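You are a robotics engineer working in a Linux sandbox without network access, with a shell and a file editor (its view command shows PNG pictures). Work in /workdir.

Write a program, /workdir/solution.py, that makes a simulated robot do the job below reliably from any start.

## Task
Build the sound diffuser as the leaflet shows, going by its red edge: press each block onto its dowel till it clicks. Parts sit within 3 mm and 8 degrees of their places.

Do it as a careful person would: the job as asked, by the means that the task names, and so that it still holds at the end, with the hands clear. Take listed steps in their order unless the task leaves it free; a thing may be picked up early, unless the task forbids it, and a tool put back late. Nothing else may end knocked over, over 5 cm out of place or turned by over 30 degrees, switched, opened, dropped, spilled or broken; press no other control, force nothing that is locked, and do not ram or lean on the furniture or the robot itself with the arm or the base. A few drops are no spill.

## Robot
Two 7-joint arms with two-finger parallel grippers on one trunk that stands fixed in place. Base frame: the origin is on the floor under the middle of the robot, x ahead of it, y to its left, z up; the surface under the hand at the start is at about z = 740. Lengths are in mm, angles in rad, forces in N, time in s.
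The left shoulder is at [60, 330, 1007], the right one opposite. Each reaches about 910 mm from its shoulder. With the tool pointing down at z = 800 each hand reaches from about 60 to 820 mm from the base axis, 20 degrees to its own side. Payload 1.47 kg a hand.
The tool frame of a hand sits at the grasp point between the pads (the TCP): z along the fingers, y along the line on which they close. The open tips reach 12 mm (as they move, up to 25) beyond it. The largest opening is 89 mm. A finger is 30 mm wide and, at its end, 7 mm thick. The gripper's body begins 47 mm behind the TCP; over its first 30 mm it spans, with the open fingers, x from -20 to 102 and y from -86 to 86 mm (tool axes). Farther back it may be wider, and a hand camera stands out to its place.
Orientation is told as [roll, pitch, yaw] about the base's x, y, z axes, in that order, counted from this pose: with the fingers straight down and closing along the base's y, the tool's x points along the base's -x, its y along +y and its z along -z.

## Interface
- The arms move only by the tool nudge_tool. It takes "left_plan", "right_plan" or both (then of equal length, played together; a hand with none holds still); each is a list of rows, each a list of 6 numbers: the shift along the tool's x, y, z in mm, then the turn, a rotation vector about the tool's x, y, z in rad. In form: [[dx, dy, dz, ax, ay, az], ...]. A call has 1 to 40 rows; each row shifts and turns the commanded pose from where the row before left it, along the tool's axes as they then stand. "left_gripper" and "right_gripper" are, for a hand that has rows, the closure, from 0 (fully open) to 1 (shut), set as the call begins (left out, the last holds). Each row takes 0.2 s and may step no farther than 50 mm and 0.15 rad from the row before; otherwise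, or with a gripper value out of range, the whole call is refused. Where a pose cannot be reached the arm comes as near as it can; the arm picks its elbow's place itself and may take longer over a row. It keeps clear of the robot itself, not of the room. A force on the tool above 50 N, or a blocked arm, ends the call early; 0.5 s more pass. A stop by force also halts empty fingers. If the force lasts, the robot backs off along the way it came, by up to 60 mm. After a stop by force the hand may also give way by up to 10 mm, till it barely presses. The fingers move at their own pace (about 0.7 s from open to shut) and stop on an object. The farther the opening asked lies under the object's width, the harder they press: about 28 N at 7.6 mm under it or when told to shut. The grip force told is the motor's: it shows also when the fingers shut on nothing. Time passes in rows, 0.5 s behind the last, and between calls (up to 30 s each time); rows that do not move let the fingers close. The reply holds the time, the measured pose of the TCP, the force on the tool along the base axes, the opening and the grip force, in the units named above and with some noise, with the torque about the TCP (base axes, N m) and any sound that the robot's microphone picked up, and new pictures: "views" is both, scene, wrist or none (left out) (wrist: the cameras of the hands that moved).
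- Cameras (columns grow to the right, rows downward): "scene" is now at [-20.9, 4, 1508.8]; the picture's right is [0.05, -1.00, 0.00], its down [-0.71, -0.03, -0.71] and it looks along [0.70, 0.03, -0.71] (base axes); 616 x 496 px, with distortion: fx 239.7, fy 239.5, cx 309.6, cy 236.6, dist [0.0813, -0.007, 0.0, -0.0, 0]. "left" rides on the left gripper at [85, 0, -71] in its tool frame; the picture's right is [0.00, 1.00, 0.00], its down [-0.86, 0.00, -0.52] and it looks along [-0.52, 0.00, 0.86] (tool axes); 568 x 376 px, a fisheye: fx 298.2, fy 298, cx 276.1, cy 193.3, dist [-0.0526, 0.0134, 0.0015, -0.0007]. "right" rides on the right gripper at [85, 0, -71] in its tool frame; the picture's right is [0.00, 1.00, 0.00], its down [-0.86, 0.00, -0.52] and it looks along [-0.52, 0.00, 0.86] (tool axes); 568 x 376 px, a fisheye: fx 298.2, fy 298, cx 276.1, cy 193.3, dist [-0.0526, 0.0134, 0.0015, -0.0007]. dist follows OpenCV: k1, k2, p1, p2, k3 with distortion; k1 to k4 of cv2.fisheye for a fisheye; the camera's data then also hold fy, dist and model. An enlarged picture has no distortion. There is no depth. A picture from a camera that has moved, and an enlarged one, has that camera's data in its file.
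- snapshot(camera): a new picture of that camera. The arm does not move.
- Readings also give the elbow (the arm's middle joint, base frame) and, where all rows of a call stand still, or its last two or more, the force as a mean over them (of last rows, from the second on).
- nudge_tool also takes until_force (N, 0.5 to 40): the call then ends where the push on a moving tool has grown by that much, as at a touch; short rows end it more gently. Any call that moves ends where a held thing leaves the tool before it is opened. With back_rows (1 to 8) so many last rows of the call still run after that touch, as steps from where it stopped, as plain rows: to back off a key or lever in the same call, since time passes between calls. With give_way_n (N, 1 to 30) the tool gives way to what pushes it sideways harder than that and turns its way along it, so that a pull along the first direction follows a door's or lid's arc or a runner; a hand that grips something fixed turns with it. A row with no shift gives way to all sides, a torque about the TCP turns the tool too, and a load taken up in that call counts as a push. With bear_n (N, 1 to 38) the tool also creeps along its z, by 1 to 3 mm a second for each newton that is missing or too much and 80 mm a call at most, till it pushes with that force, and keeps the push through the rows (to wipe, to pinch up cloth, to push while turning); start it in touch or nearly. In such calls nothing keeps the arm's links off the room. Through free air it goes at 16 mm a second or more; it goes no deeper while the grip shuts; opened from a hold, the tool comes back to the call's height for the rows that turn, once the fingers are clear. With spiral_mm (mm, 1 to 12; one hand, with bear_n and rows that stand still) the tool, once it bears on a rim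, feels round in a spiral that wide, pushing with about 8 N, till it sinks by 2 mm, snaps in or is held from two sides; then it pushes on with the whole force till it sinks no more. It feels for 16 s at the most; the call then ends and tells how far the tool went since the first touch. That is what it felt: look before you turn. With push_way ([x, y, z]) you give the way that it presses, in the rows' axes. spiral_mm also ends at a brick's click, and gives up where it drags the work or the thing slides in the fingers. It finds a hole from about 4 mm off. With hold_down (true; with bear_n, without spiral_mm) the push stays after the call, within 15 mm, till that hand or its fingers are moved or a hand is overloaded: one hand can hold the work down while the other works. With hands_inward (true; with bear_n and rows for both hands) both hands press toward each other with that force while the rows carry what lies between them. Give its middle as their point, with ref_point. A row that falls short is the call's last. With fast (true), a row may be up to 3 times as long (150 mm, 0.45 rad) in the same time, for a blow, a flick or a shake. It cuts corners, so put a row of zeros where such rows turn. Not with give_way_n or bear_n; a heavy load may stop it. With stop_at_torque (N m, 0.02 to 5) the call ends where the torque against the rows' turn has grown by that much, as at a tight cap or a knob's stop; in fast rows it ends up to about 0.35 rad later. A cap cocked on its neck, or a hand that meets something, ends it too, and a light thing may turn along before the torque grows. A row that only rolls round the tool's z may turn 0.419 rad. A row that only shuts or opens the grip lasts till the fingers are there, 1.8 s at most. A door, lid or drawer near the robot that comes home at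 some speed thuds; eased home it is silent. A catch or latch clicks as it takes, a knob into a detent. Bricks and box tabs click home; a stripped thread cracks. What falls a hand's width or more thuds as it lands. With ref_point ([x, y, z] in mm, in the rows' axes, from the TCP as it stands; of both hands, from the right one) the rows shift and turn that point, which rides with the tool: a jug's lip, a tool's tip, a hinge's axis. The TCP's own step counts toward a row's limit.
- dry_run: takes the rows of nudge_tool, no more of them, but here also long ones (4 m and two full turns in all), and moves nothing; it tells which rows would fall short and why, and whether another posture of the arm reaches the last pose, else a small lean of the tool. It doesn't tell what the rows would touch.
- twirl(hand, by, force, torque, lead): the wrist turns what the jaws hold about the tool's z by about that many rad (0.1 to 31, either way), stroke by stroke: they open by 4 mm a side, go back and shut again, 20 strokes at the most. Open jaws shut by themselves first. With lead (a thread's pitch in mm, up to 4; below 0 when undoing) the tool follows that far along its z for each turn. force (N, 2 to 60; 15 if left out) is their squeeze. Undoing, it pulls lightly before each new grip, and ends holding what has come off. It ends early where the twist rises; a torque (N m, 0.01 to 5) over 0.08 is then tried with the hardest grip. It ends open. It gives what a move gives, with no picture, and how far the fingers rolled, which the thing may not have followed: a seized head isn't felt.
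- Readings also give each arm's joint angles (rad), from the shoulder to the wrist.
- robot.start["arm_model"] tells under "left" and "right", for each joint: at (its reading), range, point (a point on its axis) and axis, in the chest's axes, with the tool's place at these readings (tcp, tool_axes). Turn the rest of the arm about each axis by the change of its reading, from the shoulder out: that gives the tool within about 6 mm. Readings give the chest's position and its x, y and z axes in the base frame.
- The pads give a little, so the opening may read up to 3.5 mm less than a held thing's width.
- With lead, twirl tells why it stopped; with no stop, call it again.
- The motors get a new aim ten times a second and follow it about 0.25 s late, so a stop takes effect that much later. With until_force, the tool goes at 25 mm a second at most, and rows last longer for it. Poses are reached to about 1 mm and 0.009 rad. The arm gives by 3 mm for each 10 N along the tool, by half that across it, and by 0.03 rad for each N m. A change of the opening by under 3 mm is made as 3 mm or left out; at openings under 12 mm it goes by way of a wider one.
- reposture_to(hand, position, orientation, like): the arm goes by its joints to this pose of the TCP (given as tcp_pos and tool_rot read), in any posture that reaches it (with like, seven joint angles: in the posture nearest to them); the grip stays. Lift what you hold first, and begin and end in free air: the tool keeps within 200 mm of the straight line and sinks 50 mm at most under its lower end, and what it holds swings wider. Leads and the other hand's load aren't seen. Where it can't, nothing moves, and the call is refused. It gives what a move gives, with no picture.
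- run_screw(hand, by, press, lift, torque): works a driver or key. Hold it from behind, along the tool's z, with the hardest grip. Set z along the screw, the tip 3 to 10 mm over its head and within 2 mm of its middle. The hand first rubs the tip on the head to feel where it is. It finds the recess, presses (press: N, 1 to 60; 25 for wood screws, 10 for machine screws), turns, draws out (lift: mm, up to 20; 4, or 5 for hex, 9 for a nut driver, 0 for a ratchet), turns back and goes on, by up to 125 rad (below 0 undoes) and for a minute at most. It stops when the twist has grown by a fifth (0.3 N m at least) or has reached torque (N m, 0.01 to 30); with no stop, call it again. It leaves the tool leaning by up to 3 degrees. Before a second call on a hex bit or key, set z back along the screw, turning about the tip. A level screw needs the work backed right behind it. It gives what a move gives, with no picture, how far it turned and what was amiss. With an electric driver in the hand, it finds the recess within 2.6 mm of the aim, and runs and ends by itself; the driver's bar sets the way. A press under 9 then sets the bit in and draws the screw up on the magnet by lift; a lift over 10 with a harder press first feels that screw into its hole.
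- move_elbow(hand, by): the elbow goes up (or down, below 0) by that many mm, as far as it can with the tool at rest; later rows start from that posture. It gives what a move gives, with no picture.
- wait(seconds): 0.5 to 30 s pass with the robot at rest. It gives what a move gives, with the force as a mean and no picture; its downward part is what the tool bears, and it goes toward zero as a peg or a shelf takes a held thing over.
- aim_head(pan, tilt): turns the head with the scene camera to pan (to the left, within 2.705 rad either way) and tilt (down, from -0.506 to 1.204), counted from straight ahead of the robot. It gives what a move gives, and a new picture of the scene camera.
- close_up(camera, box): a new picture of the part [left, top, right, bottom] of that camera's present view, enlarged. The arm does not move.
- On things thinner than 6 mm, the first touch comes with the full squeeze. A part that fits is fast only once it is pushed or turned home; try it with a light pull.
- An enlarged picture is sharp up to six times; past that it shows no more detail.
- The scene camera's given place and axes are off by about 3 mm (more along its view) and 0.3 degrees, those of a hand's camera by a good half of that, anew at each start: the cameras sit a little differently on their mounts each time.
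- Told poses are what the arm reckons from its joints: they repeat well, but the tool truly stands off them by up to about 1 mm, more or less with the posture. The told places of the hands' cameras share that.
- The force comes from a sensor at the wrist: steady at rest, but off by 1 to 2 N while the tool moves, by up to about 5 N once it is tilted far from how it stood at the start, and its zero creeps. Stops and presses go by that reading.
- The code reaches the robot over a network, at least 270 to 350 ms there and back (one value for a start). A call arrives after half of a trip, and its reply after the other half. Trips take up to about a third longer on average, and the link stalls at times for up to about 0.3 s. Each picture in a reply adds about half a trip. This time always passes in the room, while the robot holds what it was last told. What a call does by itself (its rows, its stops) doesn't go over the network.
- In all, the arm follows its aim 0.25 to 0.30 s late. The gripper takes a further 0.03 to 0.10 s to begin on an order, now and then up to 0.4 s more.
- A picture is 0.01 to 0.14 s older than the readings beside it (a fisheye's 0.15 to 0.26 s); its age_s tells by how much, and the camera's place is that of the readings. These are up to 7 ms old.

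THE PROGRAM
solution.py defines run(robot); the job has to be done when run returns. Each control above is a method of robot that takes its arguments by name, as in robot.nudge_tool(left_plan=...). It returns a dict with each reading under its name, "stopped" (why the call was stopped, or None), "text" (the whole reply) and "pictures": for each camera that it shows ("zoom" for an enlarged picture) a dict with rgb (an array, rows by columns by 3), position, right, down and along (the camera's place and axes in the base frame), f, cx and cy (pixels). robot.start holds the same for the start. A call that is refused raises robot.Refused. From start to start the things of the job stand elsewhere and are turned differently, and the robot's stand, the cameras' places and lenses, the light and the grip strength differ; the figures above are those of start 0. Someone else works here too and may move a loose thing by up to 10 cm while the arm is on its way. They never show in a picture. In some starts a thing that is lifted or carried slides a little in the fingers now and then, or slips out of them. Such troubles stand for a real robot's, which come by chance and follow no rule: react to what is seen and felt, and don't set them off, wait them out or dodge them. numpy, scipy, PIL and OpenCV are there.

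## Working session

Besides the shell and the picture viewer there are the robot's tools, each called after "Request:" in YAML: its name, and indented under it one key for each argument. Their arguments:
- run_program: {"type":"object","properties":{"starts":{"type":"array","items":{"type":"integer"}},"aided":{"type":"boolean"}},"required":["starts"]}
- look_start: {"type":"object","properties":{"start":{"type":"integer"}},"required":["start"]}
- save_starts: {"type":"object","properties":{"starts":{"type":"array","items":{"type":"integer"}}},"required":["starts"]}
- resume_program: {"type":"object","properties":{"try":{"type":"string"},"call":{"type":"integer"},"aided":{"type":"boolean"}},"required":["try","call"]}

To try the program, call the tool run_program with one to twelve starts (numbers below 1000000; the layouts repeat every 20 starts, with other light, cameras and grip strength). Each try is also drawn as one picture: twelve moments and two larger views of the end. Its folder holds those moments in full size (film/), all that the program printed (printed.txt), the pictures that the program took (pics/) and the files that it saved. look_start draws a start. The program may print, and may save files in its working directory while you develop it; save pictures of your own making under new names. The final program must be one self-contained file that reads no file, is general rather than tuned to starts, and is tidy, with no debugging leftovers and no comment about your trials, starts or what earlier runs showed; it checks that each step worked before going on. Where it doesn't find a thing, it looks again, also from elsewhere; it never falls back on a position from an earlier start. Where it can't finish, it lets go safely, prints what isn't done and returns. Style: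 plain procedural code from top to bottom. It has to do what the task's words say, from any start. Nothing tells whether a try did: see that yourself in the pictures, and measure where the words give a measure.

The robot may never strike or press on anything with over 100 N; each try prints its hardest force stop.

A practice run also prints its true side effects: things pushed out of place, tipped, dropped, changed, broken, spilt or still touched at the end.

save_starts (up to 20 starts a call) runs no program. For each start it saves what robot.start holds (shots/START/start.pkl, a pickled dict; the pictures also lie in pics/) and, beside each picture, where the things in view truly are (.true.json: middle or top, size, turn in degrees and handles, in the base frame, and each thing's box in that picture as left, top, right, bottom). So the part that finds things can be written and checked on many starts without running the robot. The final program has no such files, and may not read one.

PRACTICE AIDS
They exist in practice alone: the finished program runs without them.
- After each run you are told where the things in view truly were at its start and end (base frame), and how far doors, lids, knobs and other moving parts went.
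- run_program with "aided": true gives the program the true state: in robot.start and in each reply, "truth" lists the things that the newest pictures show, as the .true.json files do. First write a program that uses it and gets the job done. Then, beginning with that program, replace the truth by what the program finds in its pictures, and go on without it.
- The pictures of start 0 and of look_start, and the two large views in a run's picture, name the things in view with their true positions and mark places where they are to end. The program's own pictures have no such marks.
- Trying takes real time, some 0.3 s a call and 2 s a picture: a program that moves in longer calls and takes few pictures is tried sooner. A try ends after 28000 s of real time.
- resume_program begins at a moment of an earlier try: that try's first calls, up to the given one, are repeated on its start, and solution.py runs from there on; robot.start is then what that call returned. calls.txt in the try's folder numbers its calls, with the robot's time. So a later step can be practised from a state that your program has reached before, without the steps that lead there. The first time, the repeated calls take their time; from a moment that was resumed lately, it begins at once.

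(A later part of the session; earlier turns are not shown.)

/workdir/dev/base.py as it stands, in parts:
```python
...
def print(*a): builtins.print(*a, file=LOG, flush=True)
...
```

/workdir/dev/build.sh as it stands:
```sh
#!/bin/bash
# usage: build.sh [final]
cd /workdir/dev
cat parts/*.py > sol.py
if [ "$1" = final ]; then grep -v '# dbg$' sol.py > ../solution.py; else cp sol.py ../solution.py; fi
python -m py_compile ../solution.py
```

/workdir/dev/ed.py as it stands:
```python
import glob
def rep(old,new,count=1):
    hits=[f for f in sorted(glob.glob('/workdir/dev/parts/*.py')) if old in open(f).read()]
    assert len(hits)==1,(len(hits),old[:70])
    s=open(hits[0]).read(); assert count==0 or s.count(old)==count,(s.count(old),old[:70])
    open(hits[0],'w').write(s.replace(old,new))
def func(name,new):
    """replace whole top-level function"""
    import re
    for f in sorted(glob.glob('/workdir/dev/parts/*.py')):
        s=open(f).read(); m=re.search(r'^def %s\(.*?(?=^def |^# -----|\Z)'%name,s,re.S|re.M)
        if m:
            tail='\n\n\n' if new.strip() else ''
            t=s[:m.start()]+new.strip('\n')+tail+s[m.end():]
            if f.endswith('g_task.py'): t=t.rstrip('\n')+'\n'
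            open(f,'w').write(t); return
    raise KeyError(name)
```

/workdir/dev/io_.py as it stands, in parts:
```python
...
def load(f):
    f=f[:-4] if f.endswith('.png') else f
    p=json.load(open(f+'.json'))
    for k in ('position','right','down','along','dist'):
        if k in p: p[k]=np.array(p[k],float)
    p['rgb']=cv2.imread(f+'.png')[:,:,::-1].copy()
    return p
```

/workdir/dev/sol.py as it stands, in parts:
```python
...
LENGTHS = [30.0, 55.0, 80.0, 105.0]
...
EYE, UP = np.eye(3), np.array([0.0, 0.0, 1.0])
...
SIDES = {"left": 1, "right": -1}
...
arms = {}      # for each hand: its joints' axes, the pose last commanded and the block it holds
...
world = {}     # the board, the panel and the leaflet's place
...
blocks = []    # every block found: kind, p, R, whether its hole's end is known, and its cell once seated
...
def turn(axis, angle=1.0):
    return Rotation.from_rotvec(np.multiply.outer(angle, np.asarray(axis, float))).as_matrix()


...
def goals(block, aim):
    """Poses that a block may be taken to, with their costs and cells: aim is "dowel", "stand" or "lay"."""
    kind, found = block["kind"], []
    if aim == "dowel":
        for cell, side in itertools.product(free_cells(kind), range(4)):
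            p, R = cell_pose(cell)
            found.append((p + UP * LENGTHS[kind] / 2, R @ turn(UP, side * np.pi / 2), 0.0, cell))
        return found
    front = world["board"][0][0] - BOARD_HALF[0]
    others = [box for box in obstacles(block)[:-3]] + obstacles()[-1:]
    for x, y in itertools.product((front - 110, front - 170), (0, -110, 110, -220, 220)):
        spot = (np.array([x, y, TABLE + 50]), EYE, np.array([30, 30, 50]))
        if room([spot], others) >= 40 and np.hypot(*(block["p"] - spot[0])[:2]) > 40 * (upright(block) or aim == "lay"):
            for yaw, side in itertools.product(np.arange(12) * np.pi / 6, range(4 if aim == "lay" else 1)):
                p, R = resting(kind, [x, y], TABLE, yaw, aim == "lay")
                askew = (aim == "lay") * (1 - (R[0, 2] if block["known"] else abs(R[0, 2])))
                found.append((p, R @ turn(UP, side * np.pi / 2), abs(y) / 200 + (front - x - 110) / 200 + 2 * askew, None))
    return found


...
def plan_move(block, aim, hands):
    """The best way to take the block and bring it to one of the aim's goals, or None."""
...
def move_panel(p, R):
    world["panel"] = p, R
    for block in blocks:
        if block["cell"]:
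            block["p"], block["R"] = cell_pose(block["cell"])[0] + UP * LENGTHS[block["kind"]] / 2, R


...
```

```bash
cd /workdir/dev; cat > t1.py <<'EOF'
import sys; sys.argv=['x','9']
exec(open('t_reach.py').read())
import sol
cell=(2,1); k=3
blocks[:]=[dict(kind=world['figure'][o],cell=o) for o in np.ndindex(3,5) if o!=cell]; move_panel(*world['panel'])
b=dict(kind=k,cell=None,known=True,p=np.array([427,0,792.]),R=turn(UP,.5)); blocks.append(b)
pp=sol.plan_place
def spy(hand,block,grip,targets):
    r=pp(hand,block,grip,targets); print(hand,grip[0].round(),grip[1][:,2].round(2),r and round(r['cost'],2)); return r
sol.plan_place=spy
m=plan_move(b,'dowel',SIDES); print(m['cost'],m['info'])
EOF
python t1.py | head -40
```

```text
 9 [647. -88.] -91  0  0  0  0  0  0  0  0  0  0 10 30  0  0  0
right [ 0.  0. 57.] [ 0.  0. -1.] None
left [ 0.  0. 57.] [ 0.  0. -1.] None
right [-7.  0. 56.] [ 0.17  0.   -0.98] None
left [-7.  0. 56.] [ 0.17  0.   -0.98] None
right [ 7. -0. 56.] [-0.17  0.   -0.98] None
left [ 7.  0. 56.] [-0.17  0.   -0.98] None
right [ 0.  0. 62.] [ 0.  0. -1.] None
left [ 0.  0. 62.] [ 0.  0. -1.] None
right [-7. -0. 61.] [ 0.17  0.   -0.98] None
left [-7.  0. 61.] [ 0.17  0.   -0.98] None
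right [ 7.  0. 61.] [-0.17  0.   -0.98] None
left [ 7.  0. 61.] [-0.17  0.   -0.98] None
right [15. -0. 54.] [-0.34  0.   -0.94] None
left [15.  0. 54.] [-0.34  0.   -0.94] None
right [ 0.  0. 66.] [ 0.  0. -1.] None
left [ 0.  0. 66.] [ 0.  0. -1.] None
left [-15.   0.  54.] [ 0.34  0.   -0.94] None
right [-15.  -0.  54.] [ 0.34  0.   -0.94] None
right [-7.  0. 65.] [ 0.17  0.   -0.98] None
left [-7.  0. 65.] [ 0.17  0.   -0.98] None
right [ 7.  0. 65.] [-0.17  0.   -0.98] None
left [ 7.  0. 65.] [-0.17  0.   -0.98] None
right [15. -0. 59.] [-0.34  0.   -0.94] None
left [15.  0. 59.] [-0.34  0.   -0.94] None
left [-15.   0.  59.] [ 0.34  0.   -0.94] None
right [-15.  -0.  59.] [ 0.34  0.   -0.94] None
right [15. -0. 63.] [-0.34  0.   -0.94] None
left [15.  0. 63.] [-0.34  0.   -0.94] None
right [21.  0. 51.] [-0.5   0.   -0.87] None
left [21.  0. 51.] [-0.5   0.   -0.87] None
left [-15.   0.  63.] [ 0.34  0.   -0.94] None
right [-15.  -0.  63.] [ 0.34  0.   -0.94] None
left [-21.   0.  51.] [ 0.5   0.   -0.87] None
right [-21.   0.  51.] [ 0.5   0.   -0.87] None
right [21.  0. 56.] [-0.5   0.   -0.87] None
left [21.  0. 56.] [-0.5   0.   -0.87] 1.98
2.4517611876047707 ('tilt 30 lean 0 end 30 room 9.0 open 56', (2, 1), [0.8, 0.7, 0.0, 1.4, -0.1, 1.5, -0.2])
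```

```bash
cd /workdir/dev; cat > e1.py <<'EOF'
from ed import *
rep('''            found.append((p + UP * LENGTHS[kind] / 2, R @ turn(UP, side * np.pi / 2), 0.0, cell))
        return found''','''            far = min(np.linalg.norm(p - arm["point"][0]) for arm in arms.values())
            found.append((p + UP * LENGTHS[kind] / 2, R @ turn(UP, side * np.pi / 2), max(720 - far, 0) / 60, cell))
        return found''')
rep('''aim is "dowel", "stand" or "lay"."""''','''aim is "dowel", "stand" or "lay".

    The dowels that are hardest to reach are the cheapest, so that they are done while there is room round them."""''')
EOF
python e1.py; ./build.sh; grep -n "bonus" parts/g_task.py; python - <<'EOF'
import pickle,numpy as np
st=pickle.load(open('/workdir/shots/0/start.pkl','rb')); print(st['arm_model']['left']['point'][0])
EOF
```

```text
166:            bonus = extra - 4 * (inside_board(block["p"]) < -50)
167:            if not moves or bonus < min(cost for cost, _ in moves):
169:                moves += [(move["cost"] + bonus, move)] if move else []
[60.0, 330.0, 0.0]
```

Request:
run_program:
  starts: [0,22,26,29,32,38]

```text
start 0: the program ran to its end; ended at 1411 s after 770 calls; force stops 0; side effects: none; picture: runs/013_start0/film.png
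truly, at the start (base frame, mm): diffuser backing panel middle [616.0, -50.0, 765.0], turned -90.0 degrees; tall diffuser block middle [815.0, 156.0, 771.0], turned -71.0 degrees; tall diffuser block middle [796.0, -227.0, 771.0], turned 73.0 degrees; tall diffuser block middle [759.0, 182.0, 804.0], turned -90.0 degrees; tall diffuser block middle [790.0, -301.0, 771.0], turned -81.0 degrees; high diffuser block middle [705.0, 111.0, 771.0], turned 31.0 degrees; high diffuser block middle [729.0, -214.0, 771.0], turned -94.0 degrees; high diffuser block middle [731.0, 241.0, 771.0], turned -70.0 degrees; high diffuser block middle [674.0, -308.0, 771.0], turned 109.0 degrees; low diffuser block middle [651.0, -379.0, 771.0], turned 176.0 degrees; low diffuser block middle [739.0, 319.0, 771.0], turned 70.0 degrees; low diffuser block middle [575.0, 117.0, 771.0], turned 36.0 degrees; low diffuser block middle [610.0, -224.0, 771.0], turned -148.0 degrees; short diffuser block middle [592.0, 224.0, 767.0], turned 80.0 degrees; short diffuser block middle [575.0, -285.0, 767.0], turned 170.0 degrees; short diffuser block middle [626.0, 286.0, 767.0], turned -178.0 degrees
truly, at the end (base frame, mm): diffuser backing panel middle [617.0, -50.0, 765.0], turned -90.0 degrees; tall diffuser block middle [586.0, -89.0, 823.0], turned 90.0 degrees; tall diffuser block middle [665.0, -128.0, 823.0], turned -90.0 degrees; tall diffuser block middle [664.0, -11.0, 823.0], turned -89.0 degrees; tall diffuser block middle [625.0, -50.0, 823.0], turned -90.0 degrees; high diffuser block middle [586.0, 28.0, 810.0], turned -90.0 degrees; high diffuser block middle [626.0, -128.0, 810.0], turned 90.0 degrees; high diffuser block middle [664.0, -89.0, 810.0], turned 0.0 degrees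; high diffuser block middle [664.0, 28.0, 810.0], turned 90.0 degrees; low diffuser block middle [664.0, -50.0, 798.0], turned 0.0 degrees; low diffuser block middle [586.0, -11.0, 798.0], turned -89.0 degrees; low diffuser block middle [668.0, 150.0, 771.0], turned 65.0 degrees; low diffuser block middle [625.0, 28.0, 798.0], turned 0.0 degrees; short diffuser block middle [586.0, -50.0, 785.0], turned 90.0 degrees; short diffuser block middle [625.0, -11.0, 785.0], turned 90.0 degrees; short diffuser block middle [625.0, -89.0, 785.0], turned -1.0 degrees
Looking again: the fingers did not close on a block
Looking again: the fingers did not close on a block
Looking again: the fingers did not close on a block
Looking again: the fingers did not close on a block
Looking again: the fingers did not close on a block
Looking again: the fingers did not close on a block
Not done: blocks still off their dowels: 1 low

start 22: the program ran to its end; ended at 1025 s after 552 calls; force stops 0; side effects: none; picture: runs/013_start22/film.png
truly, at the start (base frame, mm): diffuser backing panel middle [616.0, -100.0, 765.0], turned -90.0 degrees; tall diffuser block middle [820.0, 18.0, 771.0], turned 11.0 degrees; tall diffuser block middle [790.0, -265.0, 771.0], turned 81.0 degrees; tall diffuser block middle [782.0, 112.0, 771.0], turned -92.0 degrees; tall diffuser block middle [779.0, -351.0, 771.0], turned -73.0 degrees; high diffuser block middle [703.0, 68.0, 771.0], turned -69.0 degrees; high diffuser block middle [703.0, -271.0, 771.0], turned -90.0 degrees; high diffuser block middle [684.0, 132.0, 792.0], turned -90.0 degrees; high diffuser block middle [684.0, -332.0, 792.0], turned -90.0 degrees; low diffuser block middle [678.0, -449.0, 771.0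], turned 156.0 degrees; low diffuser block middle [684.0, 204.0, 779.0], turned -90.0 degrees; low diffuser block middle [609.0, 60.0, 779.0], turned -90.0 degrees; low diffuser block middle [609.0, -260.0, 779.0], turned -90.0 degrees; short diffuser block middle [589.0, 123.0, 767.0], turned 81.0 degrees; short diffuser block middle [597.0, -384.0, 767.0], turned -99.0 degrees; short diffuser block middle [631.0, 264.0, 767.0], turned -131.0 degrees
truly, at the end (base frame, mm): diffuser backing panel middle [619.0, -101.0, 765.0], turned -90.0 degrees; tall diffuser block middle [588.0, -140.0, 823.0], turned 90.0 degrees; tall diffuser block middle [666.0, -62.0, 823.0], turned 91.0 degrees; tall diffuser block middle [627.0, -101.0, 823.0], turned -90.0 degrees; tall diffuser block middle [666.0, -179.0, 823.0], turned 90.0 degrees; high diffuser block middle [627.0, -179.0, 810.0], turned -180.0 degrees; high diffuser block middle [666.0, -140.0, 810.0], turned 90.0 degrees; high diffuser block middle [588.0, -23.0, 810.0], turned -90.0 degrees; high diffuser block middle [666.0, -23.0, 810.0], turned -90.0 degrees; low diffuser block middle [588.0, -179.0, 798.0], turned 90.0 degrees; low diffuser block middle [588.0, -62.0, 798.0], turned 0.0 degrees; low diffuser block middle [627.0, -23.0, 798.0], turned -90.0 degrees; low diffuser block middle [666.0, -101.0, 798.0], turned -90.0 degrees; short diffuser block middle [588.0, -101.0, 785.0], turned 90.0 degrees; short diffuser block middle [627.0, -62.0, 785.0], turned -89.0 degrees
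All 15 blocks have clicked onto their dowels.

start 26: the program ran to its end; ended at 1102 s after 603 calls; force stops 0; side effects: none; picture: runs/013_start26/film.png
truly, at the start (base frame, mm): diffuser backing panel middle [596.0, 2.0, 765.0], turned -25.0 degrees; tall diffuser block middle [762.0, 167.0, 804.0], turned -90.0 degrees; tall diffuser block middle [792.0, -152.0, 771.0], turned -94.0 degrees; tall diffuser block middle [789.0, 275.0, 771.0], turned -92.0 degrees; tall diffuser block middle [759.0, -225.0, 804.0], turned -90.0 degrees; high diffuser block middle [655.0, 173.0, 771.0], turned 178.0 degrees; high diffuser block middle [674.0, -171.0, 771.0], turned -6.0 degrees; high diffuser block middle [688.0, 239.0, 792.0], turned -90.0 degrees; high diffuser block middle [684.0, -225.0, 792.0], turned -90.0 degrees; low diffuser block middle [624.0, -314.0, 771.0], turned 83.0 degrees; low diffuser block middle [718.0, 326.0, 771.0], turned -176.0 degrees; low diffuser block middle [566.0, 175.0, 771.0], turned -158.0 degrees; low diffuser block middle [609.0, -152.0, 779.0], turned -90.0 degrees; short diffuser block middle [577.0, 294.0, 767.0], turned 70.0 degrees; short diffuser block middle [581.0, -244.0, 767.0], turned 16.0 degrees; short diffuser block middle [592.0, 368.0, 767.0], turned -78.0 degrees
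truly, at the end (base frame, mm): diffuser backing panel middle [597.0, 2.0, 765.0], turned -25.0 degrees; tall diffuser block middle [601.0, 10.0, 823.0], turned -115.0 degrees; tall diffuser block middle [582.0, 62.0, 823.0], turned 64.0 degrees; tall diffuser block middle [619.0, -42.0, 823.0], turned -115.0 degrees; tall diffuser block middle [688.0, 12.0, 823.0], turned -26.0 degrees; high diffuser block middle [514.0, 8.0, 810.0], turned -116.0 degrees; high diffuser block middle [547.0, 79.0, 810.0], turned 155.0 degrees; high diffuser block middle [653.0, 29.0, 810.0], turned -115.0 degrees; high diffuser block middle [671.0, -23.0, 810.0], turned -26.0 degrees; low diffuser block middle [549.0, -8.0, 798.0], turned 154.0 degrees; low diffuser block middle [530.0, 43.0, 798.0], turned -115.0 degrees; low diffuser block middle [618.0, 45.0, 798.0], turned 154.0 degrees; low diffuser block middle [655.0, -59.0, 798.0], turned -26.0 degrees; short diffuser block middle [584.0, -25.0, 785.0], turned 65.0 degrees; short diffuser block middle [566.0, 27.0, 785.0], turned 155.0 degrees; short diffuser block middle [636.0, -7.0, 785.0], turned -115.0 degrees
Looking again: a high block is not where it was
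Looking again: a high block is not where it was
All 15 blocks have clicked onto their dowels.

start 29: the program ran to its end; ended at 1124 s after 598 calls; force stops 0; side effects: none; picture: runs/013_start29/film.png
truly, at the start (base frame, mm): diffuser backing panel middle [647.0, -88.0, 765.0], turned -91.0 degrees; tall diffuser block middle [824.0, 116.0, 771.0], turned -43.0 degrees; tall diffuser block middle [777.0, -223.0, 771.0], turned 55.0 degrees; tall diffuser block middle [823.0, 184.0, 771.0], turned 82.0 degrees; tall diffuser block middle [786.0, -323.0, 804.0], turned -91.0 degrees; high diffuser block middle [724.0, 85.0, 771.0], turned -18.0 degrees; high diffuser block middle [712.0, -249.0, 792.0], turned -91.0 degrees; high diffuser block middle [718.0, 143.0, 792.0], turned -91.0 degrees; high diffuser block middle [711.0, -321.0, 792.0], turned -91.0 degrees; low diffuser block middle [759.0, -388.0, 771.0], turned -125.0 degrees; low diffuser block middle [732.0, 268.0, 771.0], turned 163.0 degrees; low diffuser block middle [626.0, 83.0, 771.0], turned -6.0 degrees; low diffuser block middle [637.0, -248.0, 779.0], turned -91.0 degrees; short diffuser block middle [650.0, 156.0, 767.0], turned -42.0 degrees; short diffuser block middle [636.0, -320.0, 767.0], turned -91.0 degrees; short diffuser block middle [587.0, 255.0, 767.0], turned -114.0 degrees
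truly, at the end (base frame, mm): diffuser backing panel middle [648.0, -88.0, 765.0], turned -91.0 degrees; tall diffuser block middle [617.0, -127.0, 823.0], turned -1.0 degrees; tall diffuser block middle [657.0, -89.0, 823.0], turned -90.0 degrees; tall diffuser block middle [694.0, -167.0, 823.0], turned -1.0 degrees; tall diffuser block middle [696.0, -50.0, 823.0], turned -91.0 degrees; high diffuser block middle [655.0, -167.0, 810.0], turned 179.0 degrees; high diffuser block middle [697.0, -11.0, 810.0], turned -91.0 degrees; high diffuser block middle [619.0, -10.0, 810.0], turned -91.0 degrees; high diffuser block middle [695.0, -128.0, 810.0], turned -91.0 degrees; low diffuser block middle [618.0, -49.0, 798.0], turned 89.0 degrees; low diffuser block middle [616.0, -166.0, 798.0], turned 179.0 degrees; low diffuser block middle [658.0, -11.0, 798.0], turned 89.0 degrees; short diffuser block middle [618.0, -88.0, 785.0], turned -1.0 degrees; short diffuser block middle [656.0, -128.0, 785.0], turned -91.0 degrees; short diffuser block middle [657.0, -50.0, 785.0], turned -91.0 degrees
Looking again: the fingers did not close on a block
All 15 blocks have clicked onto their dowels.

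start 32: the program ran to its end; ended at 1483 s after 861 calls; force stops 0; side effects: none; picture: runs/013_start32/film.png
truly, at the start (base frame, mm): diffuser backing panel middle [618.0, 1.0, 765.0], turned -6.0 degrees; tall diffuser block middle [758.0, 148.0, 771.0], turned 176.0 degrees; tall diffuser block middle [778.0, -219.0, 771.0], turned 147.0 degrees; tall diffuser block middle [749.0, 227.0, 771.0], turned 88.0 degrees; tall diffuser block middle [759.0, -271.0, 804.0], turned -91.0 degrees; high diffuser block middle [678.0, 128.0, 771.0], turned 80.0 degrees; high diffuser block middle [685.0, -199.0, 792.0], turned -91.0 degrees; high diffuser block middle [689.0, 193.0, 792.0], turned -91.0 degrees; high diffuser block middle [684.0, -271.0, 792.0], turned -91.0 degrees; low diffuser block middle [695.0, -367.0, 771.0], turned -31.0 degrees; low diffuser block middle [683.0, 318.0, 771.0], turned 141.0 degrees; low diffuser block middle [607.0, 132.0, 771.0], turned 164.0 degrees; low diffuser block middle [576.0, -219.0, 771.0], turned -89.0 degrees; short diffuser block middle [604.0, 196.0, 767.0], turned -98.0 degrees; short diffuser block middle [618.0, -311.0, 767.0], turned 24.0 degrees; short diffuser block middle [585.0, 260.0, 767.0], turned -125.0 degrees
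truly, at the end (base frame, mm): diffuser backing panel middle [620.0, 1.0, 765.0], turned -6.0 degrees; tall diffuser block middle [586.0, 52.0, 823.0], turned -96.0 degrees; tall diffuser block middle [620.0, 9.0, 823.0], turned 84.0 degrees; tall diffuser block middle [702.0, 40.0, 823.0], turned -96.0 degrees; tall diffuser block middle [655.0, -34.0, 823.0], turned -96.0 degrees; high diffuser block middle [547.0, 56.0, 810.0], turned -96.0 degrees; high diffuser block middle [663.0, 44.0, 810.0], turned -96.0 degrees; high diffuser block middle [539.0, -22.0, 810.0], turned -96.0 degrees; high diffuser block middle [698.0, 1.0, 810.0], turned -96.0 degrees; low diffuser block middle [543.0, 17.0, 798.0], turned 84.0 degrees; low diffuser block middle [625.0, 48.0, 798.0], turned -6.0 degrees; low diffuser block middle [694.0, -38.0, 798.0], turned 174.0 degrees; low diffuser block middle [578.0, -26.0, 798.0], turned 84.0 degrees; short diffuser block middle [582.0, 13.0, 785.0], turned -96.0 degrees; short diffuser block middle [616.0, -30.0, 785.0], turned -6.0 degrees; short diffuser block middle [659.0, 5.0, 785.0], turned -96.0 degrees
Looking again: a low block is not where it was
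All 15 blocks have clicked onto their dowels.

start 38: the program ran to its end; ended at 1431 s after 764 calls; force stops 0; side effects: none; picture: runs/013_start38/film.png
truly, at the start (base frame, mm): diffuser backing panel middle [586.0, -40.0, 765.0], turned 174.0 degrees; tall diffuser block middle [810.0, 74.0, 771.0], turned -47.0 degrees; tall diffuser block middle [760.0, -131.0, 771.0], turned -5.0 degrees; tall diffuser block middle [789.0, 238.0, 771.0], turned 61.0 degrees; tall diffuser block middle [760.0, -255.0, 804.0], turned -88.0 degrees; high diffuser block middle [673.0, 134.0, 792.0], turned -88.0 degrees; high diffuser block middle [683.0, -186.0, 792.0], turned -88.0 degrees; high diffuser block middle [671.0, 206.0, 792.0], turned -88.0 degrees; high diffuser block middle [685.0, -258.0, 792.0], turned -88.0 degrees; low diffuser block middle [664.0, -365.0, 771.0], turned 153.0 degrees; low diffuser block middle [670.0, 266.0, 771.0], turned -15.0 degrees; low diffuser block middle [562.0, 96.0, 771.0], turned 124.0 degrees; low diffuser block middle [587.0, -206.0, 771.0], turned -115.0 degrees; short diffuser block middle [574.0, 179.0, 767.0], turned 125.0 degrees; short diffuser block middle [614.0, -274.0, 767.0], turned -103.0 degrees; short diffuser block middle [576.0, 261.0, 767.0], turned -82.0 degrees
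truly, at the end (base frame, mm): diffuser backing panel middle [586.0, -40.0, 765.0], turned 175.0 degrees; tall diffuser block middle [504.0, -80.0, 823.0], turned 175.0 degrees; tall diffuser block middle [550.0, -6.0, 823.0], turned 85.0 degrees; tall diffuser block middle [586.0, -48.0, 823.0], turned -95.0 degrees; tall diffuser block middle [621.0, -91.0, 823.0], turned -95.0 degrees; high diffuser block middle [667.0, -17.0, 810.0], turned -95.0 degrees; high diffuser block middle [508.0, -41.0, 810.0], turned -95.0 degrees; high diffuser block middle [660.0, -94.0, 810.0], turned -95.0 degrees; high diffuser block middle [543.0, -83.0, 810.0], turned -95.0 degrees; low diffuser block middle [663.0, -55.0, 798.0], turned 85.0 degrees; low diffuser block middle [512.0, -2.0, 798.0], turned -95.0 degrees; low diffuser block middle [628.0, -13.0, 798.0], turned -6.0 degrees; low diffuser block middle [582.0, -87.0, 798.0], turned -95.0 degrees; short diffuser block middle [589.0, -9.0, 785.0], turned 85.0 degrees; short diffuser block middle [547.0, -45.0, 785.0], turned -95.0 degrees; short diffuser block middle [624.0, -52.0, 785.0], turned -95.0 degrees
Looking again: a block slipped out of the fingers
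Looking again: a block did not go onto its dowel
All 15 blocks have clicked onto their dowels.
```

```bash
cd /workdir; ls; ls dev dev/parts; wc -l dev/parts/*; cat dev/lg.sh
```

```text
__pycache__
dev
pics
runs
shots
solution.py
start0
dev:
acc.pkl
base.py
build.sh
bundle.py
bundle2.py
col.pkl
col.py
col2.py
crop.py
ds.py
e1.py
ed.py
grip.py
grips_012_start21.pkl
grips_012_start29.pkl
io_.py
lay0.pkl
lay21.pkl
lay22.pkl
lay24.pkl
lay26.pkl
lay29.pkl
lay30.pkl
lay32.pkl
lay33.pkl
lay38.pkl
lg.sh
m.png
mont.py
pan.py
parts
rp.py
sol.py
t1.py
t_census.py
t_grip.py
t_plan.py
t_reach.py
t_sv.py
tile.py
vis.py

dev/parts:
a_head.py
b_pics.py
c_find.py
d_plan.py
e_move.py
f_look.py
g_task.py
  109 dev/parts/a_head.py
  151 dev/parts/b_pics.py
  193 dev/parts/c_find.py
  230 dev/parts/d_plan.py
  151 dev/parts/e_move.py
  175 dev/parts/f_look.py
  252 dev/parts/g_task.py
 1261 total
#!/bin/bash
# summary of a run: lg.sh 012
for d in /workdir/runs/$1_start*; do echo "== $(basename $d) end $(tail -1 $d/log.txt | cut -d' ' -f1) moves $(grep -c MOVE $d/log.txt) | $(tail -1 $d/printed.txt | cut -c1-80)"; grep -E "TROUBLE|FELT|NO CLICK|NOT ON|RAN OUT|ODD|reply:|refused" $d/log.txt | cut -c1-${W:-130} | head -${N:-8}; done
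```

```bash
cd /workdir/dev; cat parts/a_head.py parts/b_pics.py
```

```text
"""Builds the sound diffuser: reads the leaflet, stands the blocks hole down, presses each onto its dowel.

Lengths are in mm, angles in rad. A pose is a place p and a rotation matrix R. A box is (p, R, half sizes).
A block's own z runs from its hole to its top; the panel's own y runs away from its red edge.
"""
import itertools
import re

import cv2
import numpy as np
from scipy.spatial.transform import Rotation
import pickle, time  # dbg
LOG = open("log.txt", "w") if __name__ != "sol" else None  # dbg
np.set_printoptions(suppress=True)  # dbg
def note(*a): print("%.0f" % now.get("time", 0), *[np.round(x, 3 if np.abs(x).max() < 0.3 else 2 if np.abs(x).max() < 2 else 1) if isinstance(x, (np.ndarray, float)) and np.size(x) else x for x in a], file=LOG, flush=True)  # dbg

# Colours; the first four are also the kinds of block, in the order of the leaflet's steps.
CREAM, ORANGE, TEAL, BLACK, WOOD, MAT, RED, UNSEEN = range(8)
NAMES = ["short", "low", "high", "tall"]
LENGTHS = [30.0, 55.0, 80.0, 105.0]
COUNTS = [3, 4, 4, 4]
WIDTH, PITCH, DOWEL = 38.0, 39.0, 9.0
TABLE, BOARD, PANEL_TOP = 740.0, 752.0, 770.0
EYE, UP = np.eye(3), np.array([0.0, 0.0, 1.0])
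DOWN = np.diag([-1.0, 1.0, -1.0])
CAMERA = np.array([85.0, 0.0, -71.0])
SIDES = {"left": 1, "right": -1}
# The panel's plate and red stripe as (middle, half sizes, colour), from the middle of its top face.
PANEL_PARTS = [(np.array([0, 0, -9.0]), np.array([107, 77.5, 9.0]), WOOD),
               (np.array([0, -67.25, 0.0]), np.array([100.55, 7.55, 0.01]), RED)]
MIDDLE_ROW = 8.5
BOARD_HALF = np.array([150.0, 370.0, 6.0])

now = {}       # the newest readings
arms = {}      # for each hand: its joints' axes, the pose last commanded and the block it holds
casts = {}     # for each camera: how warm it shows the mat
world = {}     # the board, the panel and the leaflet's place
sounds = []    # every snap and pop heard
blocks = []    # every block found: kind, p, R, whether its hole's end is known, and its cell once seated


class Trouble(Exception):
    """A step did not go as expected; the work goes on after a fresh look at the table."""


# ---------------------------------------------------------------- geometry

def turn(axis, angle=1.0):
    return Rotation.from_rotvec(np.multiply.outer(angle, np.asarray(axis, float))).as_matrix()


def turn_vector(R):
    return Rotation.from_matrix(R).as_rotvec()


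def unit(v):
    return v / (np.linalg.norm(v, axis=-1, keepdims=True) + 1e-12)


def half_of(kind):
    return np.array([WIDTH, WIDTH, LENGTHS[kind]]) / 2


def box_of(block):
    return block["p"], block["R"], half_of(block["kind"])


def placed(boxes, p, R):
    return [(p + R @ c, R @ Q, half) for c, Q, half in boxes]


def gaps(these, those):
    """The widest gap along any separating axis between each of these boxes and each of those."""
    a, A, ha = (np.array(x)[:, None] for x in zip(*these))
    b, B, hb = (np.array(x)[None] for x in zip(*those))
    A, B = np.broadcast_arrays(A.swapaxes(-1, -2), B.swapaxes(-1, -2))
    crossed = np.cross(A[:, :, :, None], B[:, :, None]).reshape(*A.shape[:2], 9, 3)
    axes = unit(np.concatenate([A, B, crossed + 1e-6 * A[:, :, :1]], axis=2))
    reach = sum((np.abs(axes @ M.swapaxes(-1, -2)) * h[:, :, None]).sum(-1) for M, h in ((A, ha), (B, hb)))
    return (np.abs((axes * (a - b)[:, :, None]).sum(-1)) - reach).max(-1)


def screened(eye, points, boxes):
    """Which of the points are hidden from the eye by one of the boxes."""
    hidden = np.zeros(len(points), bool)
    for p, R, half in boxes:
        start, way = (eye - p) @ R, (points - eye) @ R + 1e-9
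        a, b = (-half - start) / way, (half - start) / way
        enter, leave = np.minimum(a, b).max(1), np.maximum(a, b).min(1)
        hidden |= (enter < leave) & (enter > 0) & (enter < 0.995)
    return hidden


def tip_of(opening):
    """How far the finger tips reach beyond the TCP."""
    return np.sqrt(55 ** 2 - (opening / 2 - 9) ** 2) - 30


def hand_boxes(opening):
    """The hand in its tool frame: tips, pads, links and knuckles in pairs, then body, plug, wrist and camera."""
    y, z = opening / 2, tip_of(opening)
    pairs = [(15, y, y + 7, z - 9, z), (16, y, y + 14, z - 38, z - 8), (17, y - 2, y + 20, z - 54, z - 36),
             (12, y, 57 + 0.7 * y, -85, z - 52)]
    spans = [(-x, x, s * y0, s * y1, z0, z1) for x, y0, y1, z0, z1 in pairs for s in (1, -1)]
    spans += [(-22, 22, -51, 51, -80, -46), (-38, 38, -51, 51, -230, -70), (-59, -30, -28, 28, -122, -78),
              (-70, 70, -70, 70, -310, -205), (37, 95, -14, 14, -132, -88), (71, 111, -23, 23, -101, -60)]
    return [(s.mean(1), EYE, np.ptp(s, axis=1) / 2) for s in np.array(spans, float).reshape(-1, 3, 2)]


# ---------------------------------------------------------------- pictures

def project(pic, points):
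    d = np.asarray(points, float) - pic["position"]
    x, y, z = d @ pic["right"], d @ pic["down"], d @ pic["along"]
    k = pic.get("dist")
    if k is not None and pic["model"] == "fisheye":
        r = np.hypot(x, y) + 1e-9
        t = np.minimum(np.arctan2(r, z), 1.7)
        scale = t * np.polyval([k[3], k[2], k[1], k[0], 1], t * t) / r
    else:
        z = np.maximum(z, 1.0)
        scale = 1 / z if k is None else np.polyval([k[4], k[1], k[0], 1], np.minimum((x * x + y * y) / z ** 2, 4)) / z
    return np.stack([pic["cx"] + pic["f"] * x * scale, pic["cy"] + pic.get("fy", pic["f"]) * y * scale], -1)


def sample(image, spots):
    """The image at these pixel places (an array of rows by columns by 2), smoothly between pixels."""
    return cv2.remap(image, spots.astype(np.float32), None, cv2.INTER_LINEAR, borderMode=cv2.BORDER_REPLICATE)


def colours_at(pic, spots):
    u, v = np.moveaxis(np.rint(spots).astype(int), -1, 0)
    h, w = pic["colours"].shape
    inside = (u >= 0) & (u < w) & (v >= 0) & (v < h)
    return np.where(inside, pic["colours"][np.clip(v, 0, h - 1), np.clip(u, 0, w - 1)], UNSEEN)


def edge_points(half, step=4.0):
    """Points along a box's twelve edges, each with its edge's direction and the normals of its two faces."""
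    rows = []
    for k, a, b in itertools.product(range(3), (1, -1), (1, -1)):
        along, one, two = EYE[k], a * EYE[k - 1], b * EYE[k - 2]
        count = int(2 * half[k] / step)
        rows += [(half * (one + two + t * along), along, one, two) for t in (np.arange(count) * 2 + 1) / max(count, 1) - 1]
    return np.array(rows).swapaxes(0, 1)


def silhouette(pic, box):
    p, R, half = box
    corners = np.array(list(itertools.product((-1, 0, 1), repeat=3))) * half
    mask = np.zeros(pic["rgb"].shape[:2], np.uint8)
    spots = np.clip(project(pic, p + corners @ R.T), -3000, 3000)
    cv2.fillConvexPoly(mask, cv2.convexHull(np.rint(spots * 4).astype(np.int32)), 1, shift=2)
    return mask > 0


def shades(rgb):
    """Warmth, greenness and brightness of each pixel, all logarithmic."""
    r, g, b = np.moveaxis(np.log(rgb + 3), -1, 0)
    return r - b, g - (r + b) / 2, (r + g + b) / 3


def classify(pic, camera):
    """Adds each pixel's colour to the picture. The wood and the mat in a camera's first picture tell its cast."""
    pic["smooth"] = cv2.GaussianBlur(pic["rgb"].astype(np.float32), (0, 0), 0.8)
    warm, green, bright = shades(cv2.GaussianBlur(pic["smooth"], (0, 0), 0.8))
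    v, u = np.indices(warm.shape)
    unseen = (np.hypot(u - pic["cx"], v - pic["cy"]) > 0.95 * pic["f"]) & (pic.get("model") == "fisheye")
    plain = ~unseen & (np.abs(green - 0.02) < 0.09) & (bright > 3.7)
    if camera not in casts:
        tried, some = np.arange(-0.5, 0.2, 0.01), warm[plain][::5]
        support = [np.mean(np.abs(some - c) < 0.025) * np.mean(np.abs(some - c - 0.71) < 0.1) for c in tried]
        casts[camera] = tried[np.argmax(support)]
    warm = warm - casts[camera]
    wood, mat = plain & (np.abs(warm - 0.71) < 0.1), plain & (np.abs(warm) < 0.06)
    bright = bright - np.median(np.r_[bright[wood], bright[mat] + 0.5, 5.0])
    green = green - np.median(np.r_[green[wood] - 0.04, green[mat], 0.0])
    colours = np.select(
        [unseen, (green > 0.14) & (warm < -0.05) | (green > 0.27), (warm > 0.14) & (warm < 1.05) & (bright < -1.2) | (warm < 1.1) & (bright < -1.7),
         (green < -0.22) & (warm > 0.6),
         (warm > 0.75) & (warm - 3 * green > 0.93 - 0.1 * bright), warm < 0.14,
         (warm < 0.41) & (bright < -0.4), warm < np.minimum(0.56 - 0.25 * bright, 0.62)],
        [UNSEEN, TEAL, BLACK, RED, ORANGE, MAT, BLACK, CREAM], WOOD)
    pic["colours"] = colours.astype(np.uint8)
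    return pic


def edge_marks(pic, parts, p, R, others, span):
    """Finds the model's visible edges in the picture within span mm: model points, normals, offsets, weights."""
    marks = []
    others = list(others) + [(p + R @ middle, R, half - 0.3) for middle, half, _ in parts if half[2] > 1 and len(parts) > 2]
    for middle, half, colour in parts:
        points, along, one, two = edge_points(half)
        points = points + middle
        P = p + points @ R.T
        sight = unit(pic["position"] - P)
        face_one, face_two = ((n @ R.T * sight).sum(1) for n in (one, two))
        spots = project(pic, P)
        inner = np.minimum(face_one, face_two) > 0
        keep = np.where(inner, np.minimum(face_one, face_two) > 0.12, np.maximum(face_one, face_two) > 0)
        keep &= (colours_at(pic, spots) != UNSEEN) & ~screened(pic["position"], P, others)
        if not keep.any():
            continue
        outward = np.where((face_one < face_two)[:, None], one, two)
        points, P, spots, inner, along, outward = (x[keep] for x in (points, P, spots, inner, along, outward))
        tangent = unit(project(pic, P + along @ R.T) - spots)
        normal = tangent[:, ::-1] * [1, -1]
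        normal *= np.where((normal * (project(pic, P + outward @ R.T) - spots)).sum(1) < 0, -1, 1)[:, None]
        scale = pic["f"] / np.linalg.norm(P - pic["position"], axis=1).mean()
        reach = max(2.5, span * scale)
        steps = np.arange(-int(reach) - 4, int(reach) + 5)
        lines = spots[:, None] + steps[None, :, None] * normal[:, None]
        profile = np.mean([sample(pic["smooth"], lines + t * scale * tangent[:, None]) for t in (-1.5, -0.7, 0, 0.7, 1.5)], 0)
        slope = np.linalg.norm(np.gradient(profile, axis=1), axis=2)
        seen = colours_at(pic, lines)
        inside, outside = np.roll(seen == colour, 3, 1), np.roll(seen == colour, -3, 1)
        likely = (0.15 + inside) * np.where(inner[:, None], 0.15 + outside, 1.15 - 0.6 * outside)
        peak = (slope >= np.roll(slope, 1, 1)) & (slope >= np.roll(slope, -1, 1)) & (np.abs(steps) <= reach)
        peak &= (np.roll(seen, 2, 1) != UNSEEN) & (np.roll(seen, -2, 1) != UNSEEN)
        merit = peak * likely * np.sqrt(slope) * np.exp(-0.7 * (steps / reach) ** 2)
        rows, best = np.arange(len(P)), np.clip(merit.argmax(1), 1, len(steps) - 2)
        before, top, after = (slope[rows, best + k] for k in (-1, 0, 1))
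        offset = steps[best] + np.clip(0.5 * (before - after) / np.minimum(before - 2 * top + after, -1e-6), -0.5, 0.5)
        weight = (merit[rows, best] > 0) * np.minimum(likely[rows, best], 1) * np.clip((top - 1) / 6, 0, 1)
        marks.append(np.c_[points, normal, (spots * normal).sum(1) + offset, weight, np.full(len(P), scale), ~inner])
    return np.vstack(marks) if marks else np.zeros((0, 9))


def fit(pics, parts, p, R, others, doubt, spans=(7, 4, 2, 1.2), axes=EYE):
    """Moves a model onto its edges in the pictures. doubt is how far its pose may be off along and about the axes.

    Returns the pose and the share of its outline that then lies on edges."""
    def pose_at(x):
        return p + axes @ x[:3], turn(axes @ x[3:]) @ R

    def misses(x):
        q, Q = pose_at(x)
        return np.concatenate([(project(pic, q + m[:, :3] @ Q.T) * m[:, 3:5]).sum(1) - m[:, 5] for pic, m in zip(pics, marks)])

    x, doubt, nudge = np.zeros(6), np.array(doubt, float) + 1e-6, np.diag([0.1] * 3 + [0.002] * 3)
    for span in spans:
        marks = [edge_marks(pic, parts, *pose_at(x), others, span) for pic in pics]
        weight, scale, outer = np.vstack(marks)[:, 6:].T
        if outer.sum() < 12:
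            return p, R, 0.0
        miss, step = misses(x), np.zeros(6)
        J = np.array([(misses(x + d) - miss) / d.sum() for d in nudge]).T
        for width in (0.6, 0.4, 0.25, 0.25):
            noise = np.maximum(width * span * scale, 0.6)
            w = weight / (1 + ((miss + J @ step) / noise) ** 2) ** 2 / np.maximum(scale, 1) ** 2
            step = -np.linalg.solve(J.T * w @ J + np.diag(doubt ** -2), J.T @ (w * miss) + x / doubt ** 2)
        x = x + step
    on_edge = (np.abs(misses(x)) < np.maximum(1.2 * scale, 1.3)) & (weight > 0.1)
    return *pose_at(x), on_edge[outer > 0].mean()


def block_parts(kind):
    return [(np.zeros(3), half_of(kind), kind)]
```

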